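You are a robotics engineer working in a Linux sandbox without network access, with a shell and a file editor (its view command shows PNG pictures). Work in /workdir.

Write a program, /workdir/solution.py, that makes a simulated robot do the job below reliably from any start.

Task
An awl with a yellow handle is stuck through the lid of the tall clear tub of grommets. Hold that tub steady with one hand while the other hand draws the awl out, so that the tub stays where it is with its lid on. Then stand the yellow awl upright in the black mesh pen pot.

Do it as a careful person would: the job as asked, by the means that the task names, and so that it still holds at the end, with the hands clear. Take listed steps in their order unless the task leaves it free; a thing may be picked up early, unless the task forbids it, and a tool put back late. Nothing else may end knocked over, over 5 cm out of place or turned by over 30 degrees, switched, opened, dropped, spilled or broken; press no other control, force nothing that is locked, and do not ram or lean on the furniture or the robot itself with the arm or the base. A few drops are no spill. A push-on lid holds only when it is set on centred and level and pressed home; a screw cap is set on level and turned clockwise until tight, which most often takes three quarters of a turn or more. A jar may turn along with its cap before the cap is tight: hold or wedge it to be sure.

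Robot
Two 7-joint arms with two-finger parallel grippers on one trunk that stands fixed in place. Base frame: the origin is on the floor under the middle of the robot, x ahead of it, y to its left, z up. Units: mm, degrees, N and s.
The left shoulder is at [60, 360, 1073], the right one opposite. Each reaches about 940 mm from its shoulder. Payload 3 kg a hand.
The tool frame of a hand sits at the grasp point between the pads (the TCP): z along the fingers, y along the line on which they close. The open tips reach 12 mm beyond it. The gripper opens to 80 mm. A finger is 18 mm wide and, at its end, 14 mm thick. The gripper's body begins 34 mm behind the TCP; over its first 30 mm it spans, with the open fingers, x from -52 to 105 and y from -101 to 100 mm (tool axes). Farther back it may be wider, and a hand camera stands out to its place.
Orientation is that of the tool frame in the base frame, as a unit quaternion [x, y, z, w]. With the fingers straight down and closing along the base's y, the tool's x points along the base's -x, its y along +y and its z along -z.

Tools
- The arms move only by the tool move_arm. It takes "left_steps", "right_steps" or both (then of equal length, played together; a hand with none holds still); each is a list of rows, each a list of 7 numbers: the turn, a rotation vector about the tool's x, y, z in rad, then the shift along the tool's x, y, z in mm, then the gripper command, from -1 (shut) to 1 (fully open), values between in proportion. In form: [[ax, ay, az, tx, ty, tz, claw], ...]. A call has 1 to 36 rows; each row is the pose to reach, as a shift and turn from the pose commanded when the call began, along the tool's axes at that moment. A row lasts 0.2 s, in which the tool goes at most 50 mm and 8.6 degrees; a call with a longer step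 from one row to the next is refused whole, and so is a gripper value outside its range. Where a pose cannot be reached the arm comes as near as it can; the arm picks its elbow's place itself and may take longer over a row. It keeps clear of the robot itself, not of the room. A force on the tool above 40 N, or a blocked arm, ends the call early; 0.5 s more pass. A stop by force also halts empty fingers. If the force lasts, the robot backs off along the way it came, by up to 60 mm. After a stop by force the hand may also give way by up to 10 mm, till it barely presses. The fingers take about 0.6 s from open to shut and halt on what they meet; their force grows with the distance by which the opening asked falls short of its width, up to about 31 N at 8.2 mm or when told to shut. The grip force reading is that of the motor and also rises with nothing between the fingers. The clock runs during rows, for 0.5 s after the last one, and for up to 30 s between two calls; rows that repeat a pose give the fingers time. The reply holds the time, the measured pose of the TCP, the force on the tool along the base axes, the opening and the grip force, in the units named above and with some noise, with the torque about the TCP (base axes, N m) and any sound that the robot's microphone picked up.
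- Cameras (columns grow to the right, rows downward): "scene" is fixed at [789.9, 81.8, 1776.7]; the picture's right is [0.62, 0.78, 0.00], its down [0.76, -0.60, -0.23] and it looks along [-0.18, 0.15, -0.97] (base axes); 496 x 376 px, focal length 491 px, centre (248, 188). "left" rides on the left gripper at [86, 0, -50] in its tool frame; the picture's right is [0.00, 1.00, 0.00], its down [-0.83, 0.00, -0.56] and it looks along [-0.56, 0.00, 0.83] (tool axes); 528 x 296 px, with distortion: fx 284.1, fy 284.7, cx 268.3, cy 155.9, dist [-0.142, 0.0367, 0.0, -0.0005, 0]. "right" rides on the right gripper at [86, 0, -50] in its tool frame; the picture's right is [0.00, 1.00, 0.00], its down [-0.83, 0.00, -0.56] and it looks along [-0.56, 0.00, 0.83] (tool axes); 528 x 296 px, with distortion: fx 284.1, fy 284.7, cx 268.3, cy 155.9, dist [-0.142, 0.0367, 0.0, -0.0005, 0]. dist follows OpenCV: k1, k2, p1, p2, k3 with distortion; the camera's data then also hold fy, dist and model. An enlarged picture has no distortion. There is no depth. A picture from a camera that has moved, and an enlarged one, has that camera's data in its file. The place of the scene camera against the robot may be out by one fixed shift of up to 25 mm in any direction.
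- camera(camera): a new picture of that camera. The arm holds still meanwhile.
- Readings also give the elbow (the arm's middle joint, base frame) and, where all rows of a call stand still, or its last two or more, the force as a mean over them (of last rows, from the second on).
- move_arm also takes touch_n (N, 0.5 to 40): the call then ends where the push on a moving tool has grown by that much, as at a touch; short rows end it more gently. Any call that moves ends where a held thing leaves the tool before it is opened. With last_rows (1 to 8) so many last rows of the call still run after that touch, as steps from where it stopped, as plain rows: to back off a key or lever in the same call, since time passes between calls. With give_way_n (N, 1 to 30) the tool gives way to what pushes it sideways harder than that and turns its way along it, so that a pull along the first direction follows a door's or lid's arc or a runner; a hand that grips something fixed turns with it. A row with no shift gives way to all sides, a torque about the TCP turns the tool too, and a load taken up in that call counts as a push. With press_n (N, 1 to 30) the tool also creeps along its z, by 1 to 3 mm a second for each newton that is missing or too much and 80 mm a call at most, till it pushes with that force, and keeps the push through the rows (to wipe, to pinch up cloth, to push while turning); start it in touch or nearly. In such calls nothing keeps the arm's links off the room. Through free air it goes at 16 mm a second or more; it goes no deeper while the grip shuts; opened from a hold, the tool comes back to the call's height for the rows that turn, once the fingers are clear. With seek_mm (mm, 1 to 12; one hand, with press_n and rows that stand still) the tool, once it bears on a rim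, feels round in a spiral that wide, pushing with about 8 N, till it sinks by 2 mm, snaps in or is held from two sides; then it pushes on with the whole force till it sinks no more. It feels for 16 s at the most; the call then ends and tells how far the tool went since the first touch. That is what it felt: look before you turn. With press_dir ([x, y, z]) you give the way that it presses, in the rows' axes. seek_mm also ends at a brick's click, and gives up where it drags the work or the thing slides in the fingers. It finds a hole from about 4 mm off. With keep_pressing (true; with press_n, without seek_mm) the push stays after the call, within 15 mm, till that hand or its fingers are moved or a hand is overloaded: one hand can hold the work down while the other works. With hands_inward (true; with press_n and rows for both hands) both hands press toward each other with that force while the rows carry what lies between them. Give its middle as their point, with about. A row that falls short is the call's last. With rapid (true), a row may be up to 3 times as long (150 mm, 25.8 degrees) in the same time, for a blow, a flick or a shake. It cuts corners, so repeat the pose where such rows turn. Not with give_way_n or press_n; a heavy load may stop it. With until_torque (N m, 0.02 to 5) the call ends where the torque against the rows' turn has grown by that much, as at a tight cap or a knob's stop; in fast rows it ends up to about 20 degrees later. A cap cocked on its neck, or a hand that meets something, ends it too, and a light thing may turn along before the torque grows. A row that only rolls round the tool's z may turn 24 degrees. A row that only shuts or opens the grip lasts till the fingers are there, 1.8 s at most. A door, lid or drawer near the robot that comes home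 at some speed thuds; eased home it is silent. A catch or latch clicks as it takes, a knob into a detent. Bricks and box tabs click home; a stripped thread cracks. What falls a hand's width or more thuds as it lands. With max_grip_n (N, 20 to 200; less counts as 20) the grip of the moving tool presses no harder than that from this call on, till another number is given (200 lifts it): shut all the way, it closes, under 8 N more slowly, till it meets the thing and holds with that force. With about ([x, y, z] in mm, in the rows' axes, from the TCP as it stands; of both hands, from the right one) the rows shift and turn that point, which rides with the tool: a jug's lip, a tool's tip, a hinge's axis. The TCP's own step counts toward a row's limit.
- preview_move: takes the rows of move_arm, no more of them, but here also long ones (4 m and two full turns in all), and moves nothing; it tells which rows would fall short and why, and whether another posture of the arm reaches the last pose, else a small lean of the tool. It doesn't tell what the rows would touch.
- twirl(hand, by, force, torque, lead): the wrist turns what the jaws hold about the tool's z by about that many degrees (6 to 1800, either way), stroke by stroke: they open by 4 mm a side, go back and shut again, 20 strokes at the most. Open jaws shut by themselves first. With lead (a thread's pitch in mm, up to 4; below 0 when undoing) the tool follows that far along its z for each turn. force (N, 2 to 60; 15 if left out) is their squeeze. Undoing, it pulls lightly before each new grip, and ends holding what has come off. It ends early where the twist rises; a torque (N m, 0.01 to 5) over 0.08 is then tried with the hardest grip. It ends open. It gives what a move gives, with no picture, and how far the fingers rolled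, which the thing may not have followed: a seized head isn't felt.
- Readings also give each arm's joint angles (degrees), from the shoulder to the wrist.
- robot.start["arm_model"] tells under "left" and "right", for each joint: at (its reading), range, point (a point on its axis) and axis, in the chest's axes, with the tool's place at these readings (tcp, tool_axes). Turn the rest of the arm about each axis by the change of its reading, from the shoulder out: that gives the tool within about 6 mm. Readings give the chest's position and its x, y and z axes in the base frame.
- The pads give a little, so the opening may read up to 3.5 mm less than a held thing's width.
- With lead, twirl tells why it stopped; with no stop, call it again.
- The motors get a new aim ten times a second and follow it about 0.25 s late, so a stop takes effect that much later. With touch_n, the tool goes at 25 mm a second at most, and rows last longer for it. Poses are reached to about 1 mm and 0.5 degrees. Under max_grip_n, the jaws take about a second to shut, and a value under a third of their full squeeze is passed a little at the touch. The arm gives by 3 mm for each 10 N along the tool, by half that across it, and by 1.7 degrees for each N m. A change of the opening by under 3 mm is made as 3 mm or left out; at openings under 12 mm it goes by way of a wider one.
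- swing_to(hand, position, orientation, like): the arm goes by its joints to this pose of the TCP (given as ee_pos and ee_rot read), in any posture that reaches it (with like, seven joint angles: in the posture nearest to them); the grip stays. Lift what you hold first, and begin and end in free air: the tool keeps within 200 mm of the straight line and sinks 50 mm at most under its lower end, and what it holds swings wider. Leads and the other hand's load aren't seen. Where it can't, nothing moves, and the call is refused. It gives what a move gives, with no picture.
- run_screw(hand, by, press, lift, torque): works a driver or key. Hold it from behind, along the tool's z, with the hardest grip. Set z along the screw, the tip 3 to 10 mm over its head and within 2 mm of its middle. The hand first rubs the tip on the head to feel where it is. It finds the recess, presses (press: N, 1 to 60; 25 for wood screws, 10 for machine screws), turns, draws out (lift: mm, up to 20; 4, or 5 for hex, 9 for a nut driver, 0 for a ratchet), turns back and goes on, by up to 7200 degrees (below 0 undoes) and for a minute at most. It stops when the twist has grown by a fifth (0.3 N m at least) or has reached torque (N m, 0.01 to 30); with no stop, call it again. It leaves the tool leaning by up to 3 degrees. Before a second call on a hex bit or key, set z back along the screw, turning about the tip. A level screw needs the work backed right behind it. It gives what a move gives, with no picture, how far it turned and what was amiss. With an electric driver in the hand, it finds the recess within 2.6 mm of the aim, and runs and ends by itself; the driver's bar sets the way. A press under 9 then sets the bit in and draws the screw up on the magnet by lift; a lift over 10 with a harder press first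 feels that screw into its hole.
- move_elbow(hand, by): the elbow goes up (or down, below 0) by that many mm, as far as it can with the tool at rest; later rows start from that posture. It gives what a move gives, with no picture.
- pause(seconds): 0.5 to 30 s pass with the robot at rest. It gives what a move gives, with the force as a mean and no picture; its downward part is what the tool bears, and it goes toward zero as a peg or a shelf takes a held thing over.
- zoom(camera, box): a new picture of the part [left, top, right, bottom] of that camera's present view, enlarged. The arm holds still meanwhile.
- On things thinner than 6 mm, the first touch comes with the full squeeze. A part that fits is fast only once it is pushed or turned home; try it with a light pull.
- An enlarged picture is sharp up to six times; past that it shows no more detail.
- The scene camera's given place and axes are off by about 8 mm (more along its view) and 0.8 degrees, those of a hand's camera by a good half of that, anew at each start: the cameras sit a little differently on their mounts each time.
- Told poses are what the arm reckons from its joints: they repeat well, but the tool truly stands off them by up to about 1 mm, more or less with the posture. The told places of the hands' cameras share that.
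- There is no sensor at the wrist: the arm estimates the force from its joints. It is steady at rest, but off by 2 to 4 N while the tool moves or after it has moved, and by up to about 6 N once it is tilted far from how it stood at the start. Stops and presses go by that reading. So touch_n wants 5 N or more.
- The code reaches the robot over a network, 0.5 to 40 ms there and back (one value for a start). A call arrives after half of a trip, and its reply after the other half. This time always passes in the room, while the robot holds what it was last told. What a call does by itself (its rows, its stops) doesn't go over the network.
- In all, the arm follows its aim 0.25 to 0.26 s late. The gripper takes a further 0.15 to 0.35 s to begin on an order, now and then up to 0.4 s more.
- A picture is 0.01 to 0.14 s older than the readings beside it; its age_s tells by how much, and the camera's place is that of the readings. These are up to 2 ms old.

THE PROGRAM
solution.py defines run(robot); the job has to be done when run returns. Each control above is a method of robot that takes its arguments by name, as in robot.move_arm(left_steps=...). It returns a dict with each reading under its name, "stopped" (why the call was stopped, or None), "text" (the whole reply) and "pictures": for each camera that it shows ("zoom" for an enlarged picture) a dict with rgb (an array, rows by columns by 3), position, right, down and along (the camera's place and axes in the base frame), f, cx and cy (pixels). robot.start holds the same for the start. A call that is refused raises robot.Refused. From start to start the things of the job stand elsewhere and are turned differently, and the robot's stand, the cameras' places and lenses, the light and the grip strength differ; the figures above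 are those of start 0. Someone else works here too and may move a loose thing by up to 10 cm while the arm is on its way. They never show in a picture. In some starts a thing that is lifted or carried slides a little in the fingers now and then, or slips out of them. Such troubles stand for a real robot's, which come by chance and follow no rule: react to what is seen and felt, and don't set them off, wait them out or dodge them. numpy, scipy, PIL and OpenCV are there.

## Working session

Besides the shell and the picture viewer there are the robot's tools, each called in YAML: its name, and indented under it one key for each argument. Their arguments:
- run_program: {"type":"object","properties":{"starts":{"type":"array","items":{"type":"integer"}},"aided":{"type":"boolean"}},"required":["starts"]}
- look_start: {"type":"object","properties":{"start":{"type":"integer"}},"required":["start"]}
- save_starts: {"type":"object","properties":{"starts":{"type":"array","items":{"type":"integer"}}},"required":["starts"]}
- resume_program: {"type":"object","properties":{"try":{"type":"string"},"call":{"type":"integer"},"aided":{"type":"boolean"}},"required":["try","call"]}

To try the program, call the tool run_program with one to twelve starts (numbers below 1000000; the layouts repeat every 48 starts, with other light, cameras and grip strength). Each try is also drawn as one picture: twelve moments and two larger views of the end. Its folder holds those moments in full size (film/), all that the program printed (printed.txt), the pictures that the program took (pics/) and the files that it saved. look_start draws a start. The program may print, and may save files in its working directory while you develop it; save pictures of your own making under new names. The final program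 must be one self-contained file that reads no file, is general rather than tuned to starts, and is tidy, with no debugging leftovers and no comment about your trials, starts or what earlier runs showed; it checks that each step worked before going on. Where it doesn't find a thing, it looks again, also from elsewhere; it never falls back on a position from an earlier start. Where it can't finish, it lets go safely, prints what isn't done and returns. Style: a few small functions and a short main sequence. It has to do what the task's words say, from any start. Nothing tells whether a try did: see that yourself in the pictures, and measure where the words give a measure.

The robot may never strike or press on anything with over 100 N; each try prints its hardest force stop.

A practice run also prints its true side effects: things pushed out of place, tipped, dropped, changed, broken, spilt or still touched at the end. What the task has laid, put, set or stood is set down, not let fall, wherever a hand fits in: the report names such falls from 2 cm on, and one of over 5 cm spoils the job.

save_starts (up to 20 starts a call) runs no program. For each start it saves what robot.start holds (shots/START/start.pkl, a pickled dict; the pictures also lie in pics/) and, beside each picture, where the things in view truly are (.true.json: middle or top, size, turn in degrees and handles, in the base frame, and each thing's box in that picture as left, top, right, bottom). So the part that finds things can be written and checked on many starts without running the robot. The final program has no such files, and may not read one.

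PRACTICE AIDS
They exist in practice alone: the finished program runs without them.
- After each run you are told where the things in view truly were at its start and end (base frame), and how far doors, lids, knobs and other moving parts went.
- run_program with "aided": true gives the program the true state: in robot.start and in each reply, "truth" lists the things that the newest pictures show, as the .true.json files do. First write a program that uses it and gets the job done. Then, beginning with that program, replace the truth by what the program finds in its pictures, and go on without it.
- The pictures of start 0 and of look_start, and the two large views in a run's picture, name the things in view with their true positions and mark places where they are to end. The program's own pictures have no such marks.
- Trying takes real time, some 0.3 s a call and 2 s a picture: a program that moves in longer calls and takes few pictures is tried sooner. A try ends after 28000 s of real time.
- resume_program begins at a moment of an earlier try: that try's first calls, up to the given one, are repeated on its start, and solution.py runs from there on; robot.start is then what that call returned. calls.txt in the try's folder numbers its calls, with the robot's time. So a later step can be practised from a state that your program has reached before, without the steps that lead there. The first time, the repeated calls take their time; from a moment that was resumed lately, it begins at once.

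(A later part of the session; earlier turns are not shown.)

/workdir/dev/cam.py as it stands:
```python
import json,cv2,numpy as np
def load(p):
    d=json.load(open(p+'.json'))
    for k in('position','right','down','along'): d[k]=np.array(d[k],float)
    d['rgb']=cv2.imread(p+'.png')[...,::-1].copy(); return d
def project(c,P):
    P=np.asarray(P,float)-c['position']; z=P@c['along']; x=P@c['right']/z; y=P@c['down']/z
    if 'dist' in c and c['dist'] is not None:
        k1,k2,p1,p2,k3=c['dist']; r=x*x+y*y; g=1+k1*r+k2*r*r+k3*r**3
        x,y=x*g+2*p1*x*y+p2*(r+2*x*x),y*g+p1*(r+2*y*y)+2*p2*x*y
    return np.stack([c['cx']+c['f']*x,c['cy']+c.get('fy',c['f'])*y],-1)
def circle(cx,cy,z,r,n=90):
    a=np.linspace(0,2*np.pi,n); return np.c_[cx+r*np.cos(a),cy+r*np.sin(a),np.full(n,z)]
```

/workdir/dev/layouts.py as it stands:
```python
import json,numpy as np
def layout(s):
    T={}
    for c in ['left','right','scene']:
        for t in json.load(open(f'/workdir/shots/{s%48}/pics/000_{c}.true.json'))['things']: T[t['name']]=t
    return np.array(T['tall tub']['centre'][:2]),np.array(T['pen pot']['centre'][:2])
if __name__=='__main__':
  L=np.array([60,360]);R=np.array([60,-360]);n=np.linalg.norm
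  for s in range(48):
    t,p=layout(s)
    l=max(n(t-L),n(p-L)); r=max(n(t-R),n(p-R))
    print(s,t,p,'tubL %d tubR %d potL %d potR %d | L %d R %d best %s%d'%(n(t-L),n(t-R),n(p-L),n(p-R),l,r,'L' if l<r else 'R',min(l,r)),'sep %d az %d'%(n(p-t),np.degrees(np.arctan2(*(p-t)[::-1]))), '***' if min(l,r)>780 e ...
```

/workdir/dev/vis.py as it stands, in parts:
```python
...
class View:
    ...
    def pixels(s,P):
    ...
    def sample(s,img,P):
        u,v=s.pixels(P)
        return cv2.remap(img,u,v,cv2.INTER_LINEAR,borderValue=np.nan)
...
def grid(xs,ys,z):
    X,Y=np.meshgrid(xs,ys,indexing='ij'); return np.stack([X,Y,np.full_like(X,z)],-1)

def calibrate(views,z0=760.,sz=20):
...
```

run_program:
  starts: [12,13,14,15,16,17,18,19,20,21,22,23]

```text
start 12: the program ran to its end; ended at 8 s after 9 calls; force stops 0; side effects: none; picture: runs/013_start12/film.png
truly, at the start (base frame, mm): tall tub middle [700.0, -215.0, 812.0], turned -90.0 degrees; grommet awl middle [699.0, -215.0, 819.0], turned -70.0 degrees; pen pot middle [525.0, 228.0, 809.0], turned -63.0 degrees; tall tub lid middle [700.0, -215.0, 863.0], turned -90.0 degrees
truly, at the end (base frame, mm): tall tub middle [700.0, -215.0, 812.0], turned -90.0 degrees; grommet awl middle [699.0, -215.0, 819.0], turned -70.0 degrees; pen pot middle [525.0, 228.0, 809.0], turned -63.0 degrees; tall tub lid middle [700.0, -215.0, 863.0], turned -90.0 degrees

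start 13: the program ran to its end; ended at 8 s after 9 calls; force stops 0; side effects: none; picture: runs/013_start13/film.png
truly, at the start (base frame, mm): tall tub middle [700.0, 27.0, 812.0], turned -90.0 degrees; grommet awl middle [699.0, 27.0, 819.0], turned -70.0 degrees; pen pot middle [831.0, 226.0, 809.0], turned -14.0 degrees; tall tub lid middle [700.0, 27.0, 863.0], turned -90.0 degrees
truly, at the end (base frame, mm): tall tub middle [700.0, 27.0, 812.0], turned -90.0 degrees; grommet awl middle [699.0, 27.0, 819.0], turned -70.0 degrees; pen pot middle [831.0, 226.0, 809.0], turned -14.0 degrees; tall tub lid middle [700.0, 27.0, 863.0], turned -90.0 degrees

start 14: the program ran to its end; ended at 8 s after 9 calls; force stops 0; side effects: none; picture: runs/013_start14/film.png
truly, at the start (base frame, mm): tall tub middle [600.0, -215.0, 812.0], turned -90.0 degrees; grommet awl middle [599.0, -215.0, 819.0], turned -70.0 degrees; pen pot middle [522.0, 6.0, 809.0], turned 71.0 degrees; tall tub lid middle [600.0, -215.0, 863.0], turned -90.0 degrees
truly, at the end (base frame, mm): tall tub middle [600.0, -215.0, 812.0], turned -90.0 degrees; grommet awl middle [599.0, -215.0, 819.0], turned -70.0 degrees; pen pot middle [522.0, 6.0, 809.0], turned 71.0 degrees; tall tub lid middle [600.0, -215.0, 863.0], turned -90.0 degrees

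start 15: the program ran to its end; ended at 9 s after 9 calls; force stops 0; side effects: none; picture: runs/013_start15/film.png
truly, at the start (base frame, mm): tall tub middle [544.0, -200.0, 812.0], turned -90.0 degrees; grommet awl middle [543.0, -200.0, 819.0], turned -70.0 degrees; pen pot middle [575.0, -55.0, 809.0], turned -4.0 degrees; tall tub lid middle [544.0, -200.0, 863.0], turned -90.0 degrees
truly, at the end (base frame, mm): tall tub middle [544.0, -200.0, 812.0], turned -90.0 degrees; grommet awl middle [543.0, -200.0, 819.0], turned -70.0 degrees; pen pot middle [575.0, -55.0, 809.0], turned -4.0 degrees; tall tub lid middle [544.0, -200.0, 863.0], turned -90.0 degrees

start 16: the program ran to its end; ended at 9 s after 9 calls; force stops 0; side effects: none; picture: runs/013_start16/film.png
truly, at the start (base frame, mm): tall tub middle [600.0, -224.0, 812.0], turned -90.0 degrees; grommet awl middle [599.0, -224.0, 819.0], turned -70.0 degrees; pen pot middle [620.0, 29.0, 809.0], turned 107.0 degrees; tall tub lid middle [600.0, -224.0, 863.0], turned -90.0 degrees; tool case lid middle [825.0, -613.0, 907.0], turned to -0.0 degrees (shut 0.0, open 105.0)
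truly, at the end (base frame, mm): tall tub middle [600.0, -224.0, 812.0], turned -90.0 degrees; grommet awl middle [599.0, -224.0, 819.0], turned -70.0 degrees; pen pot middle [620.0, 29.0, 809.0], turned 107.0 degrees; tall tub lid middle [600.0, -224.0, 863.0], turned -90.0 degrees
truly, parts that move: tool case lid turns from 0 (shut) to 105 (open) degrees: -0 at the start, -0 to -0 on the way, -0 at the end

start 17: the program ran to its end; ended at 9 s after 9 calls; force stops 0; side effects: none; picture: runs/013_start17/film.png
truly, at the start (base frame, mm): tall tub middle [600.0, 3.0, 812.0], turned -90.0 degrees; grommet awl middle [599.0, 3.0, 819.0], turned -70.0 degrees; pen pot middle [563.0, 335.0, 809.0], turned -111.0 degrees; tall tub lid middle [600.0, 3.0, 863.0], turned -90.0 degrees
truly, at the end (base frame, mm): tall tub middle [600.0, 3.0, 812.0], turned -90.0 degrees; grommet awl middle [599.0, 3.0, 819.0], turned -70.0 degrees; pen pot middle [563.0, 335.0, 809.0], turned -111.0 degrees; tall tub lid middle [600.0, 3.0, 863.0], turned -90.0 degrees

start 18: the program ran to its end; ended at 10 s after 9 calls; force stops 0; side effects: none; picture: runs/013_start18/film.png
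truly, at the start (base frame, mm): tall tub middle [650.0, 10.0, 812.0], turned -90.0 degrees; grommet awl middle [649.0, 10.0, 819.0], turned -70.0 degrees; pen pot middle [673.0, 199.0, 809.0], turned -21.0 degrees; tall tub lid middle [650.0, 10.0, 863.0], turned -90.0 degrees
truly, at the end (base frame, mm): tall tub middle [650.0, 10.0, 812.0], turned -90.0 degrees; grommet awl middle [649.0, 10.0, 819.0], turned -70.0 degrees; pen pot middle [673.0, 199.0, 809.0], turned -21.0 degrees; tall tub lid middle [650.0, 10.0, 863.0], turned -90.0 degrees

start 19: the program ran to its end; ended at 8 s after 9 calls; force stops 0; side effects: none; picture: runs/013_start19/film.png
truly, at the start (base frame, mm): tall tub middle [549.0, -100.0, 812.0], turned -90.0 degrees; grommet awl middle [548.0, -100.0, 819.0], turned -70.0 degrees; pen pot middle [578.0, 386.0, 809.0], turned 156.0 degrees; tall tub lid middle [549.0, -100.0, 863.0], turned -90.0 degrees
truly, at the end (base frame, mm): tall tub middle [549.0, -100.0, 812.0], turned -90.0 degrees; grommet awl middle [548.0, -100.0, 819.0], turned -70.0 degrees; pen pot middle [578.0, 386.0, 809.0], turned 156.0 degrees; tall tub lid middle [549.0, -100.0, 863.0], turned -90.0 degrees

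start 20: the program ran to its end; ended at 9 s after 9 calls; force stops 0; side effects: none; picture: runs/013_start20/film.png
truly, at the start (base frame, mm): tall tub middle [650.0, -204.0, 812.0], turned -90.0 degrees; grommet awl middle [649.0, -204.0, 819.0], turned -70.0 degrees; pen pot middle [499.0, -46.0, 809.0], turned -54.0 degrees; tall tub lid middle [650.0, -204.0, 863.0], turned -90.0 degrees
truly, at the end (base frame, mm): tall tub middle [650.0, -204.0, 812.0], turned -90.0 degrees; grommet awl middle [649.0, -204.0, 819.0], turned -70.0 degrees; pen pot middle [499.0, -46.0, 809.0], turned -54.0 degrees; tall tub lid middle [650.0, -204.0, 863.0], turned -90.0 degrees

start 21: the program ran to its end; ended at 9 s after 9 calls; force stops 0; side effects: none; picture: runs/013_start21/film.png
truly, at the start (base frame, mm): tall tub middle [650.0, -261.0, 812.0], turned -90.0 degrees; grommet awl middle [649.0, -261.0, 819.0], turned -70.0 degrees; pen pot middle [539.0, -96.0, 809.0], turned -135.0 degrees; tall tub lid middle [650.0, -261.0, 863.0], turned -90.0 degrees
truly, at the end (base frame, mm): tall tub middle [650.0, -261.0, 812.0], turned -90.0 degrees; grommet awl middle [649.0, -261.0, 819.0], turned -70.0 degrees; pen pot middle [539.0, -96.0, 809.0], turned -135.0 degrees; tall tub lid middle [650.0, -261.0, 863.0], turned -90.0 degrees

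start 22: the program ran to its end; ended at 9 s after 9 calls; force stops 0; side effects: none; picture: runs/013_start22/film.png
truly, at the start (base frame, mm): tall tub middle [650.0, -8.0, 812.0], turned -90.0 degrees; grommet awl middle [649.0, -8.0, 819.0], turned -70.0 degrees; pen pot middle [741.0, 163.0, 809.0], turned -158.0 degrees; tall tub lid middle [650.0, -8.0, 863.0], turned -90.0 degrees
truly, at the end (base frame, mm): tall tub middle [650.0, -8.0, 812.0], turned -90.0 degrees; grommet awl middle [649.0, -8.0, 819.0], turned -70.0 degrees; pen pot middle [741.0, 163.0, 809.0], turned -158.0 degrees; tall tub lid middle [650.0, -8.0, 863.0], turned -90.0 degrees

start 23: the program ran to its end; ended at 9 s after 9 calls; force stops 0; side effects: none; picture: runs/013_start23/film.png
truly, at the start (base frame, mm): tall tub middle [650.0, -279.0, 812.0], turned -90.0 degrees; grommet awl middle [649.0, -279.0, 819.0], turned -70.0 degrees; pen pot middle [504.0, -93.0, 809.0], turned 155.0 degrees; tall tub lid middle [650.0, -279.0, 863.0], turned -90.0 degrees
truly, at the end (base frame, mm): tall tub middle [650.0, -279.0, 812.0], turned -90.0 degrees; grommet awl middle [649.0, -279.0, 819.0], turned -70.0 degrees; pen pot middle [504.0, -93.0, 809.0], turned 155.0 degrees; tall tub lid middle [650.0, -279.0, 863.0], turned -90.0 degrees
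```

```bash
cd /workdir; cat > dev/data.py <<'E'
import sys,glob,pickle,os; sys.path.insert(0,'/workdir/dev')
from cam import load
from vis import *
from layouts import layout
def survey(s):
    d=glob.glob(f'/workdir/runs/01[23]_start{s}')[0]
    fs=sorted(glob.glob(d+'/pics/*.png'))[3:]
    V=[View(load(f[:-4]),f.split('_')[-1][:-4]) for f in fs]
    c=f'/tmp/cal{s}.pkl'
    if not os.path.exists(c): pickle.dump(calibrate(V)[0],open(c,'wb'))
    x=pickle.load(open(c,'rb'))
    return [View(v.pic,v.hand,x[:6] if v.hand=='left' else x[6:12]) for v in V],760+x[12]
E
cat > /tmp/a.py <<'E'
import sys; sys.path.insert(0,'/workdir/dev')
from data import *
tiles=[];pt=[]
for s in range(24):
    V,z=survey(s); tub,pot=layout(s)
    for v in V:
        for T,c,h in((tiles,tub,850),(pt,pot,815)):
            u,w=v.pixels(np.array([[[*c,h]]],float)); u,w=int(u[0,0]),int(w[0,0])
            r=25 if T is tiles else 50
            if r<u<528-r and r<w<296-r: T.append(cv2.resize(v.pic['rgb'][w-r:w+r,u-r:u+r,::-1],(125,125),interpolation=cv2.INTER_NEAREST))
for T,n in((tiles,'m'),(pt,'m2')):
    T=T[:96]
    while len(T)%12: T.append(T[0]*0)
    cv2.imwrite(f'/tmp/{n}.png',np.vstack([np.hstack(T[i:i+12]) for i in range(0,len(T),12)]))
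E
python /tmp/a.py
```

```text
(no output)
```

View /tmp/m.png

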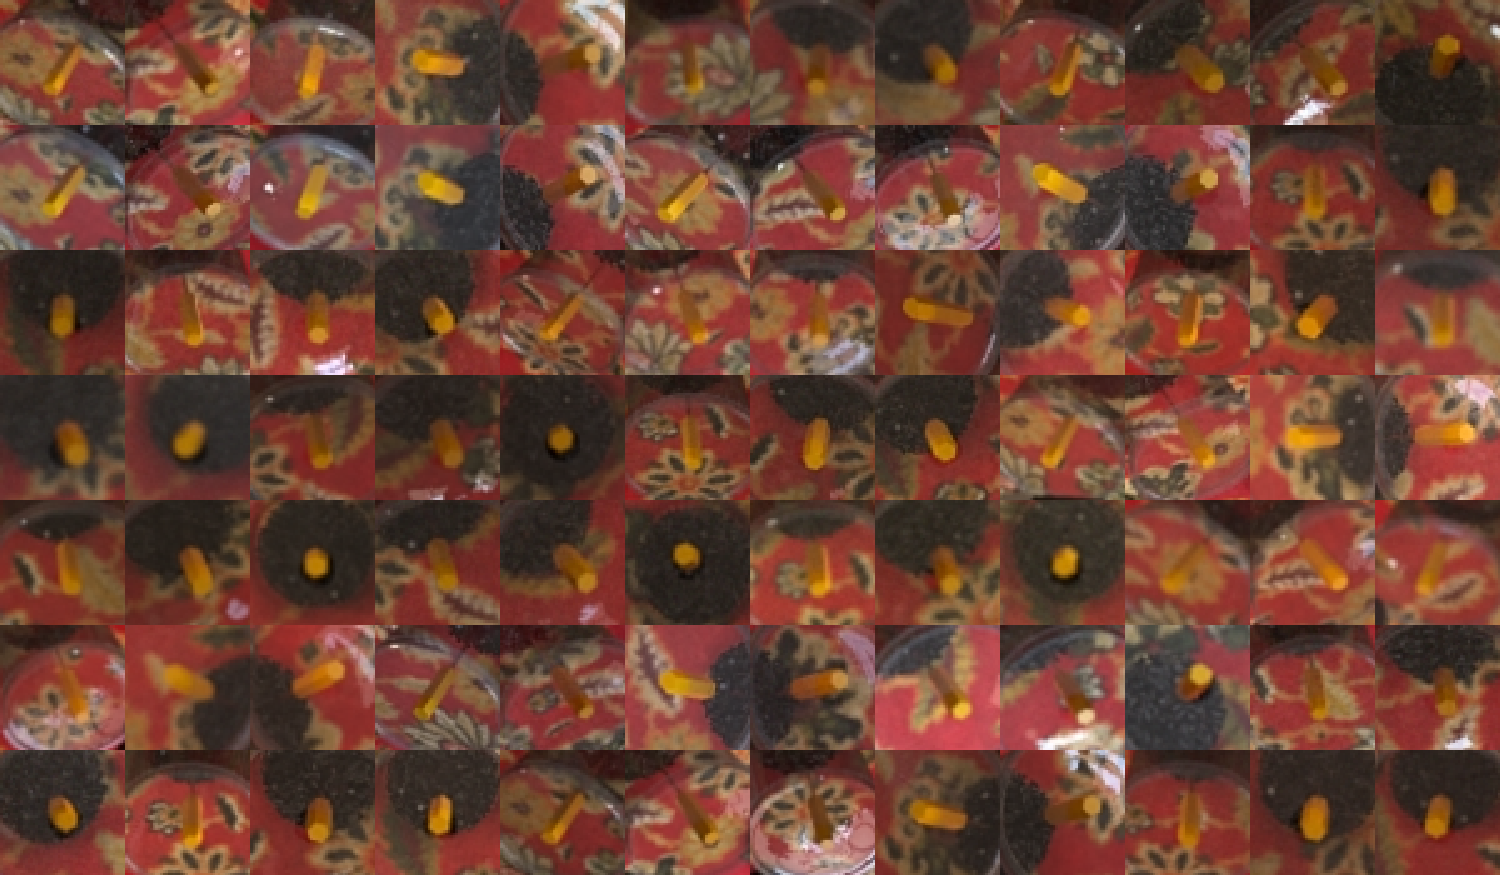

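View /tmp/m2.png

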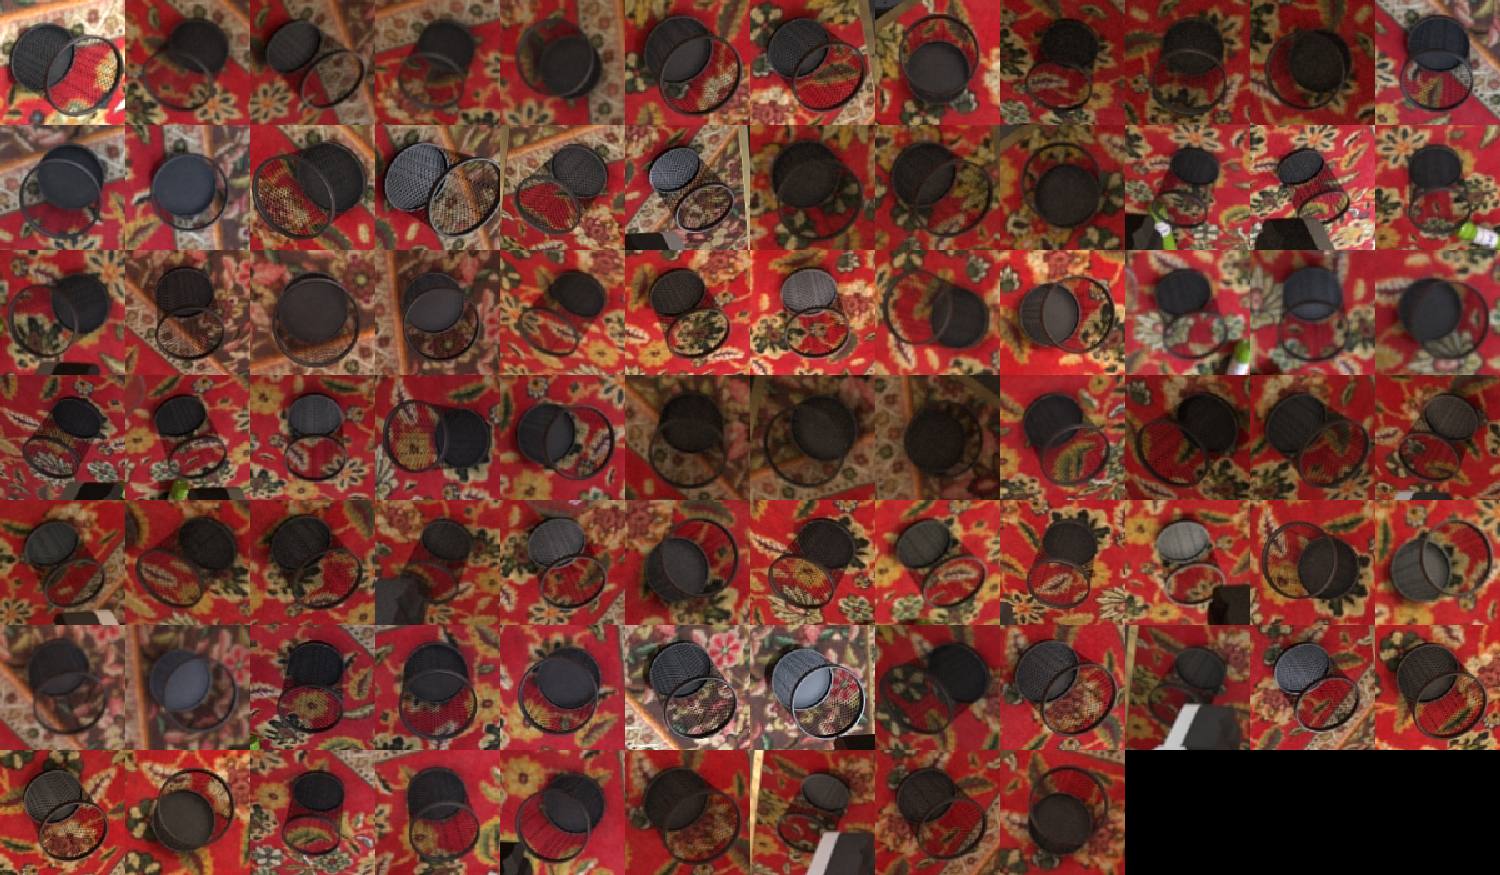

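```bash
cd /workdir; cat > /tmp/a.py <<'E'
import sys; sys.path.insert(0,'/workdir/dev')
from data import *
def feats(rgb):
    r,g,b=cv2.split(rgb.astype(np.float32))
    yellow=np.clip((g-b)/(g+b+20),0,1)*np.clip((r-g)/(0.15*g+1),0,1)
    warm=r-b
    grey=np.clip(1-warm/(0.6*np.percentile(warm,80)),0,1)
    return yellow,grey
T=[]
for s,k in((1,0),(2,2),(5,3),(9,1),(19,4)):
    V,z=survey(s); rgb=V[k].pic['rgb']; y,g=feats(rgb)
    T.append(np.hstack([rgb[...,::-1]]+[cv2.cvtColor((f*255).astype(np.uint8),cv2.COLOR_GRAY2BGR) for f in(y,g)]))
cv2.imwrite('/tmp/m.png',np.vstack(T))
E
python /tmp/a.py
```

```text
(no output)
```

View /tmp/m.png

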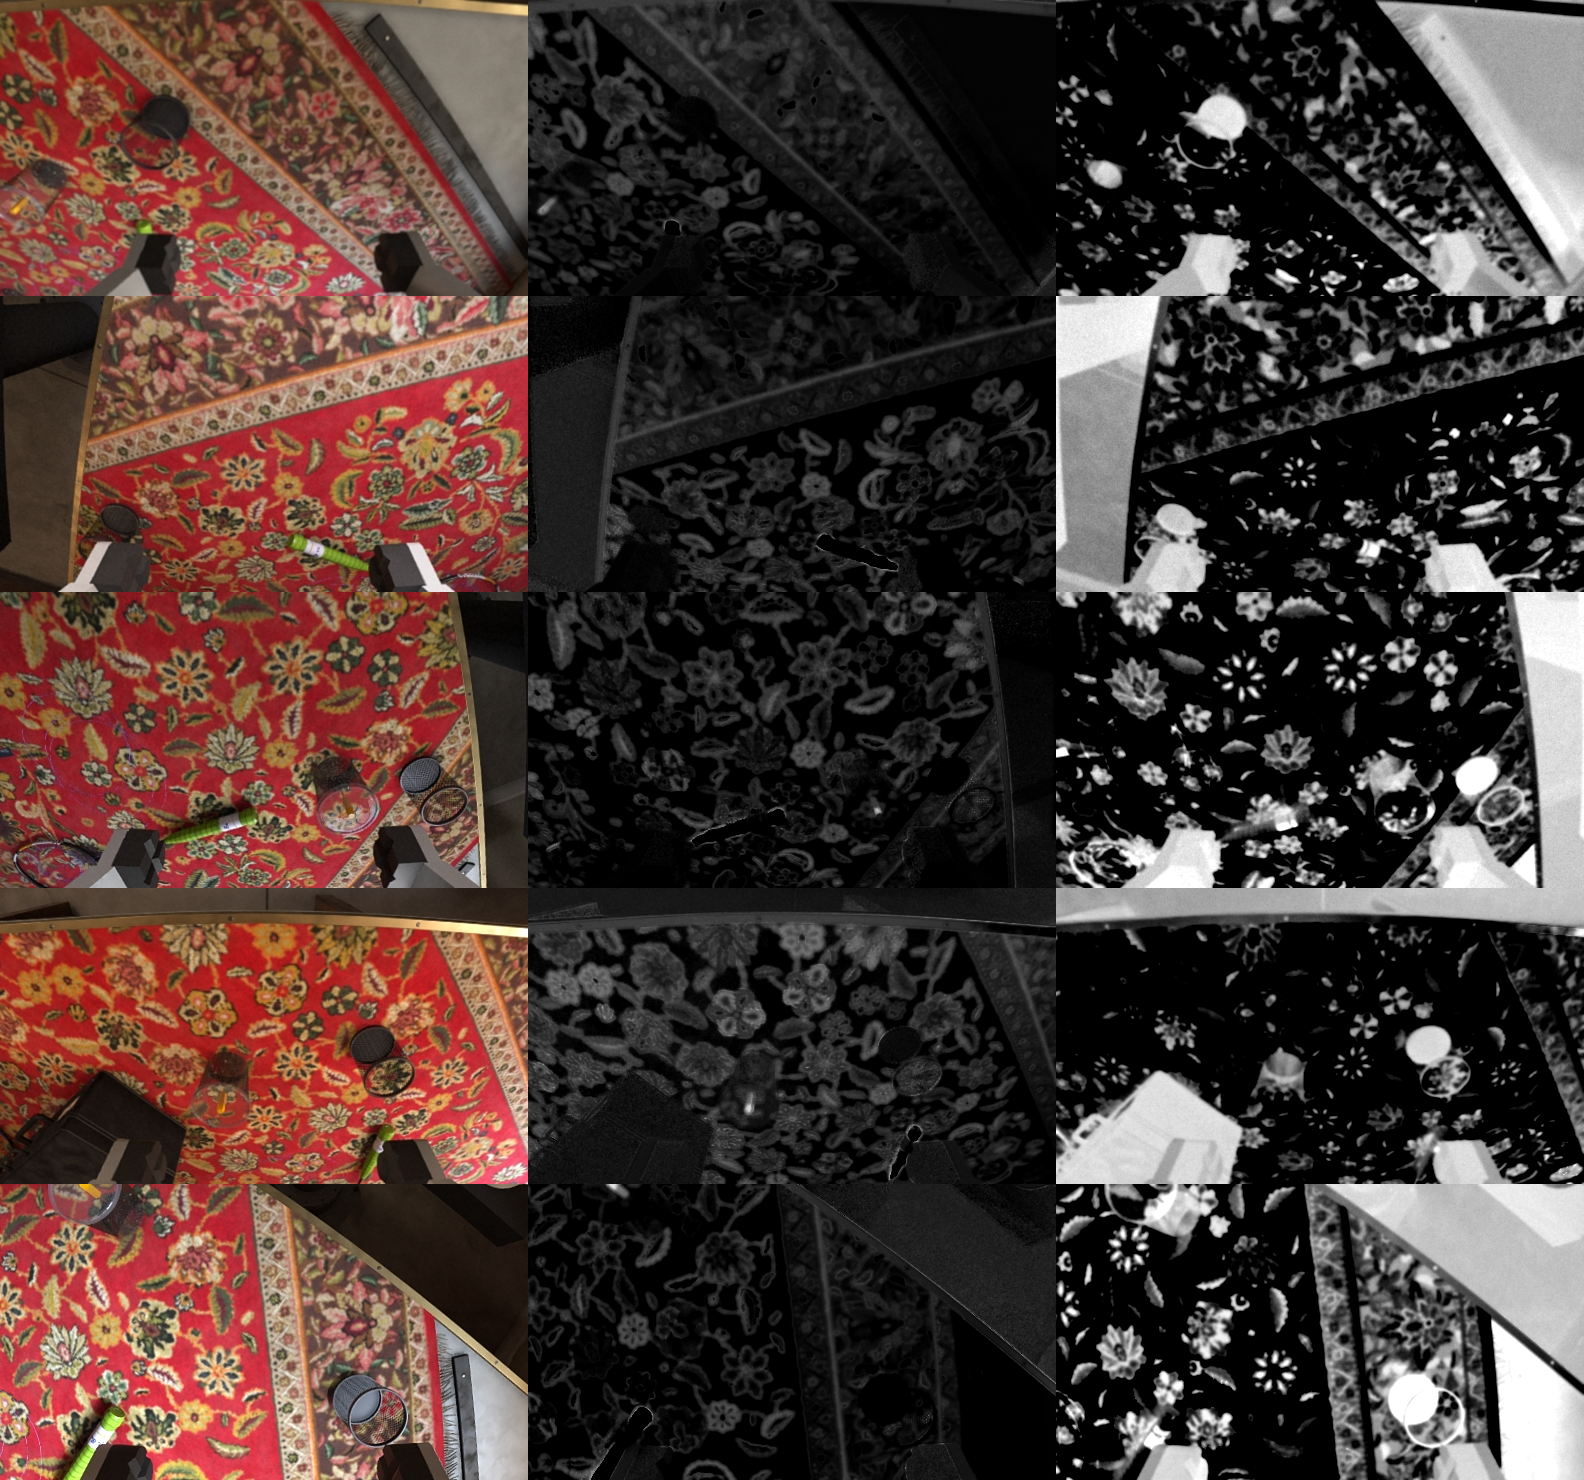

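```bash
cd /workdir; cat > dev/t2.py <<'E'
import sys,time; sys.path.insert(0,'/workdir/dev')
from data import *
np.set_printoptions(precision=2,suppress=True,linewidth=200)
def feats(rgb):
    r,g,b=cv2.split(rgb.astype(np.float32))
    yellow=np.clip((g-b)/(g+b+20),0,1)*np.clip((r-g)/(0.15*g+1),0,1)
    warm=r-b
    grey=np.clip(1-warm/(0.7*np.percentile(warm,80)),0,1)
    return {'yellow':yellow,'grey':grey}
TUB=[('yellow',112,0,5,1),('yellow',100,0,5,1),('yellow',85,0,5,.5),('yellow',100,12,20,-1.5),('grey',20,0,32,.3)]
POT=[('grey',5,0,37,.6),('grey',5,42,50,-.6),('grey',97,37,40,1),('grey',97,42,45,-.5),('grey',97,32,35,-.5)]
def score(views,model,xs,ys,z):
    step=xs[1]-xs[0]; tot=0;n=0
    for v in views:
        F=feats(v.pic['rgb']); s=0; seen=True
        for f,h,r0,r1,w in model:
            m=v.sample(F[f],grid(xs,ys,z+h)); ok=np.isfinite(m)
            k=np.arange(-(r1//step)-1,r1//step+2)*step; d=np.hypot(k[:,None],k)
            K=np.clip((r1-d)/step+.5,0,1)*(np.clip((d-r0)/step+.5,0,1) if r0 else 1); K/=K.sum()
            c=cv2.filter2D(ok.astype(np.float32),-1,K); seen=seen&(c>.75)
            s=s+w*cv2.filter2D(np.nan_to_num(m),-1,K)/np.maximum(c,.1)
        tot=tot+np.where(seen,s,0); n=n+seen
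    return tot/(n+.5),n
if __name__=='__main__':
  for s in range(24):
    V,z=survey(s); out=''
    for M,c in zip((TUB,POT),layout(s)):
        xs,ys=np.arange(280,1000,2.),np.arange(-560,640,2.)
        t=time.time(); S,n=score(V,M,xs,ys,z); i,j=np.unravel_index(S.argmax(),S.shape); best=S[i,j]; p=np.array([xs[i],ys[j]])
        S[np.hypot(xs[:,None]-p[0],ys-p[1])<40]=0
        xs,ys=p[0]+np.arange(-60,60,.5),p[1]+np.arange(-60,60,.5)
        S2,_=score(V,M,xs,ys,z); S2[np.hypot(xs[:,None]-p[0],ys-p[1])>8]=0; a,b=np.unravel_index(S2.argmax(),S2.shape)
        out+=' | err %s best %.2f next %.2f n %d'%(np.array([xs[a],ys[b]])-c,best,S.max(),n[i,j])
    print(s,out,'%.1f'%(time.time()-t))
E
python dev/t2.py
```

```text
0  | err [-2.  0.] best 1.08 next 0.47 n 4 | err [-0.5 -3.5] best 0.47 next 0.24 n 1 1.3
1  | err [-2.   0.5] best 1.11 next 0.45 n 4 | err [-0.5 -1. ] best 0.45 next 0.27 n 5 1.3
2  | err [-0.5  1. ] best 0.90 next 0.43 n 1 | err [-0.5 -0.5] best 0.52 next 0.23 n 3 1.3
3  | err [-1.5  1.5] best 1.28 next 0.48 n 3 | err [ 2.5 -0.5] best 0.50 next 0.26 n 5 1.3
4  | err [-1.5  0.5] best 1.21 next 0.42 n 5 | err [ 1.  -0.5] best 0.50 next 0.26 n 3 1.3
5  | err [-1.5  0. ] best 1.15 next 0.44 n 5 | err [-0.5  0. ] best 0.53 next 0.26 n 4 1.3
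6  | err [-1.5  0. ] best 1.40 next 0.45 n 3 | err [ 0.5 -1.5] best 0.50 next 0.23 n 3 1.3
7  | err [-2.  -1.5] best 1.28 next 0.46 n 3 | err [-1.5 -3.5] best 0.51 next 0.25 n 1 1.3
8  | err [-2.5  0.5] best 1.17 next 0.43 n 5 | err [ 0.5 -1.5] best 0.41 next 0.28 n 2 1.3
9  | err [-1.  1.] best 1.21 next 0.46 n 2 | err [-1. -1.] best 0.52 next 0.24 n 5 1.3
10  | err [-1.5  1.5] best 1.38 next 0.41 n 3 | err [-0.5  2.5] best 0.48 next 0.25 n 4 1.3
11  | err [-2.5 -0.5] best 1.29 next 0.52 n 3 | err [-1.5  0.5] best 0.54 next 0.20 n 3 1.3
12  | err [-2.   0.5] best 1.18 next 0.51 n 3 | err [0.  1.5] best 0.38 next 0.22 n 3 1.3
13  | err [-3.5  0.5] best 1.17 next 0.44 n 4 | err [-1.5  0.5] best 0.46 next 0.24 n 1 1.3
14  | err [-2.   1.5] best 1.41 next 0.46 n 3 | err [0.5 2. ] best 0.49 next 0.25 n 4 1.3
15  | err [-3.5  0.5] best 1.38 next 0.44 n 3 | err [-2.   0.5] best 0.52 next 0.23 n 5 1.3
16  | err [-2.  1.] best 1.37 next 0.54 n 3 | err [-0.5 -0.5] best 0.49 next 0.25 n 4 1.3
17  | err [-3.5  0.5] best 1.23 next 0.45 n 4 | err [-2.5  0.5] best 0.33 next 0.23 n 2 1.3
18  | err [-3.  -0.5] best 1.12 next 0.43 n 4 | err [-2. -1.] best 0.62 next 0.25 n 3 1.2
19  | err [-2.   1.5] best 1.08 next 0.40 n 4 | err [1.  2.5] best 0.32 next 0.25 n 1 1.2
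20  | err [-2.5  0. ] best 1.31 next 0.44 n 3 | err [-1.5 -1.5] best 0.56 next 0.28 n 4 1.3
21  | err [-1.  1.] best 1.37 next 0.46 n 3 | err [1. 0.] best 0.53 next 0.23 n 4 1.2
22  | err [-1.5  1.5] best 1.14 next 0.44 n 4 | err [1.  1.5] best 0.49 next 0.24 n 1 1.3
23  | err [-0.5  0. ] best 1.31 next 0.45 n 2 | err [ 0.  -0.5] best 0.51 next 0.25 n 4 1.2
```

```bash
cd /workdir; cat > /tmp/a.py <<'E'
import sys; sys.path.insert(0,'/workdir/dev')
from t2 import *
T=[]
for s in (0,2,3,6,9,12,15,16,20,21,23,19):
    V,z=survey(s); xs,ys=np.arange(250,1000,2.),np.arange(-800,700,2.)
    M=np.array([v.sample(feats(v.pic['rgb'])['grey'],grid(xs,ys,z)) for v in V])
    C=np.array([v.sample(v.pic['rgb'].astype(np.float32),grid(xs,ys,z)) for v in V])
    import warnings; warnings.simplefilter('ignore')
    m=np.nan_to_num(np.nanmin(M,0)); c=np.nan_to_num(np.nanmedian(C[...,2],0))
    b=cv2.blur(m,(21,21))>0.6
    im=np.dstack([m*255,m*255,np.where(b,0,m*255)]).astype(np.uint8); im[np.isnan(M).all(0)]=(0,0,90)
    tub,pot=layout(s)
    for p in(tub,pot): cv2.circle(im,(int((p[1]+800)/2),int((p[0]-250)/2)),22,(0,255,0),1)
    im=im[::-1,::-1].copy(); cv2.putText(im,str(s),(5,20),0,.7,(0,255,0),2); T.append(cv2.resize(im,None,fx=.7,fy=.7,interpolation=cv2.INTER_AREA))
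cv2.imwrite('/tmp/m.png',np.vstack([np.hstack(T[i:i+3]) for i in range(0,12,3)]))
E
python /tmp/a.py
```

```text
(no output)
```

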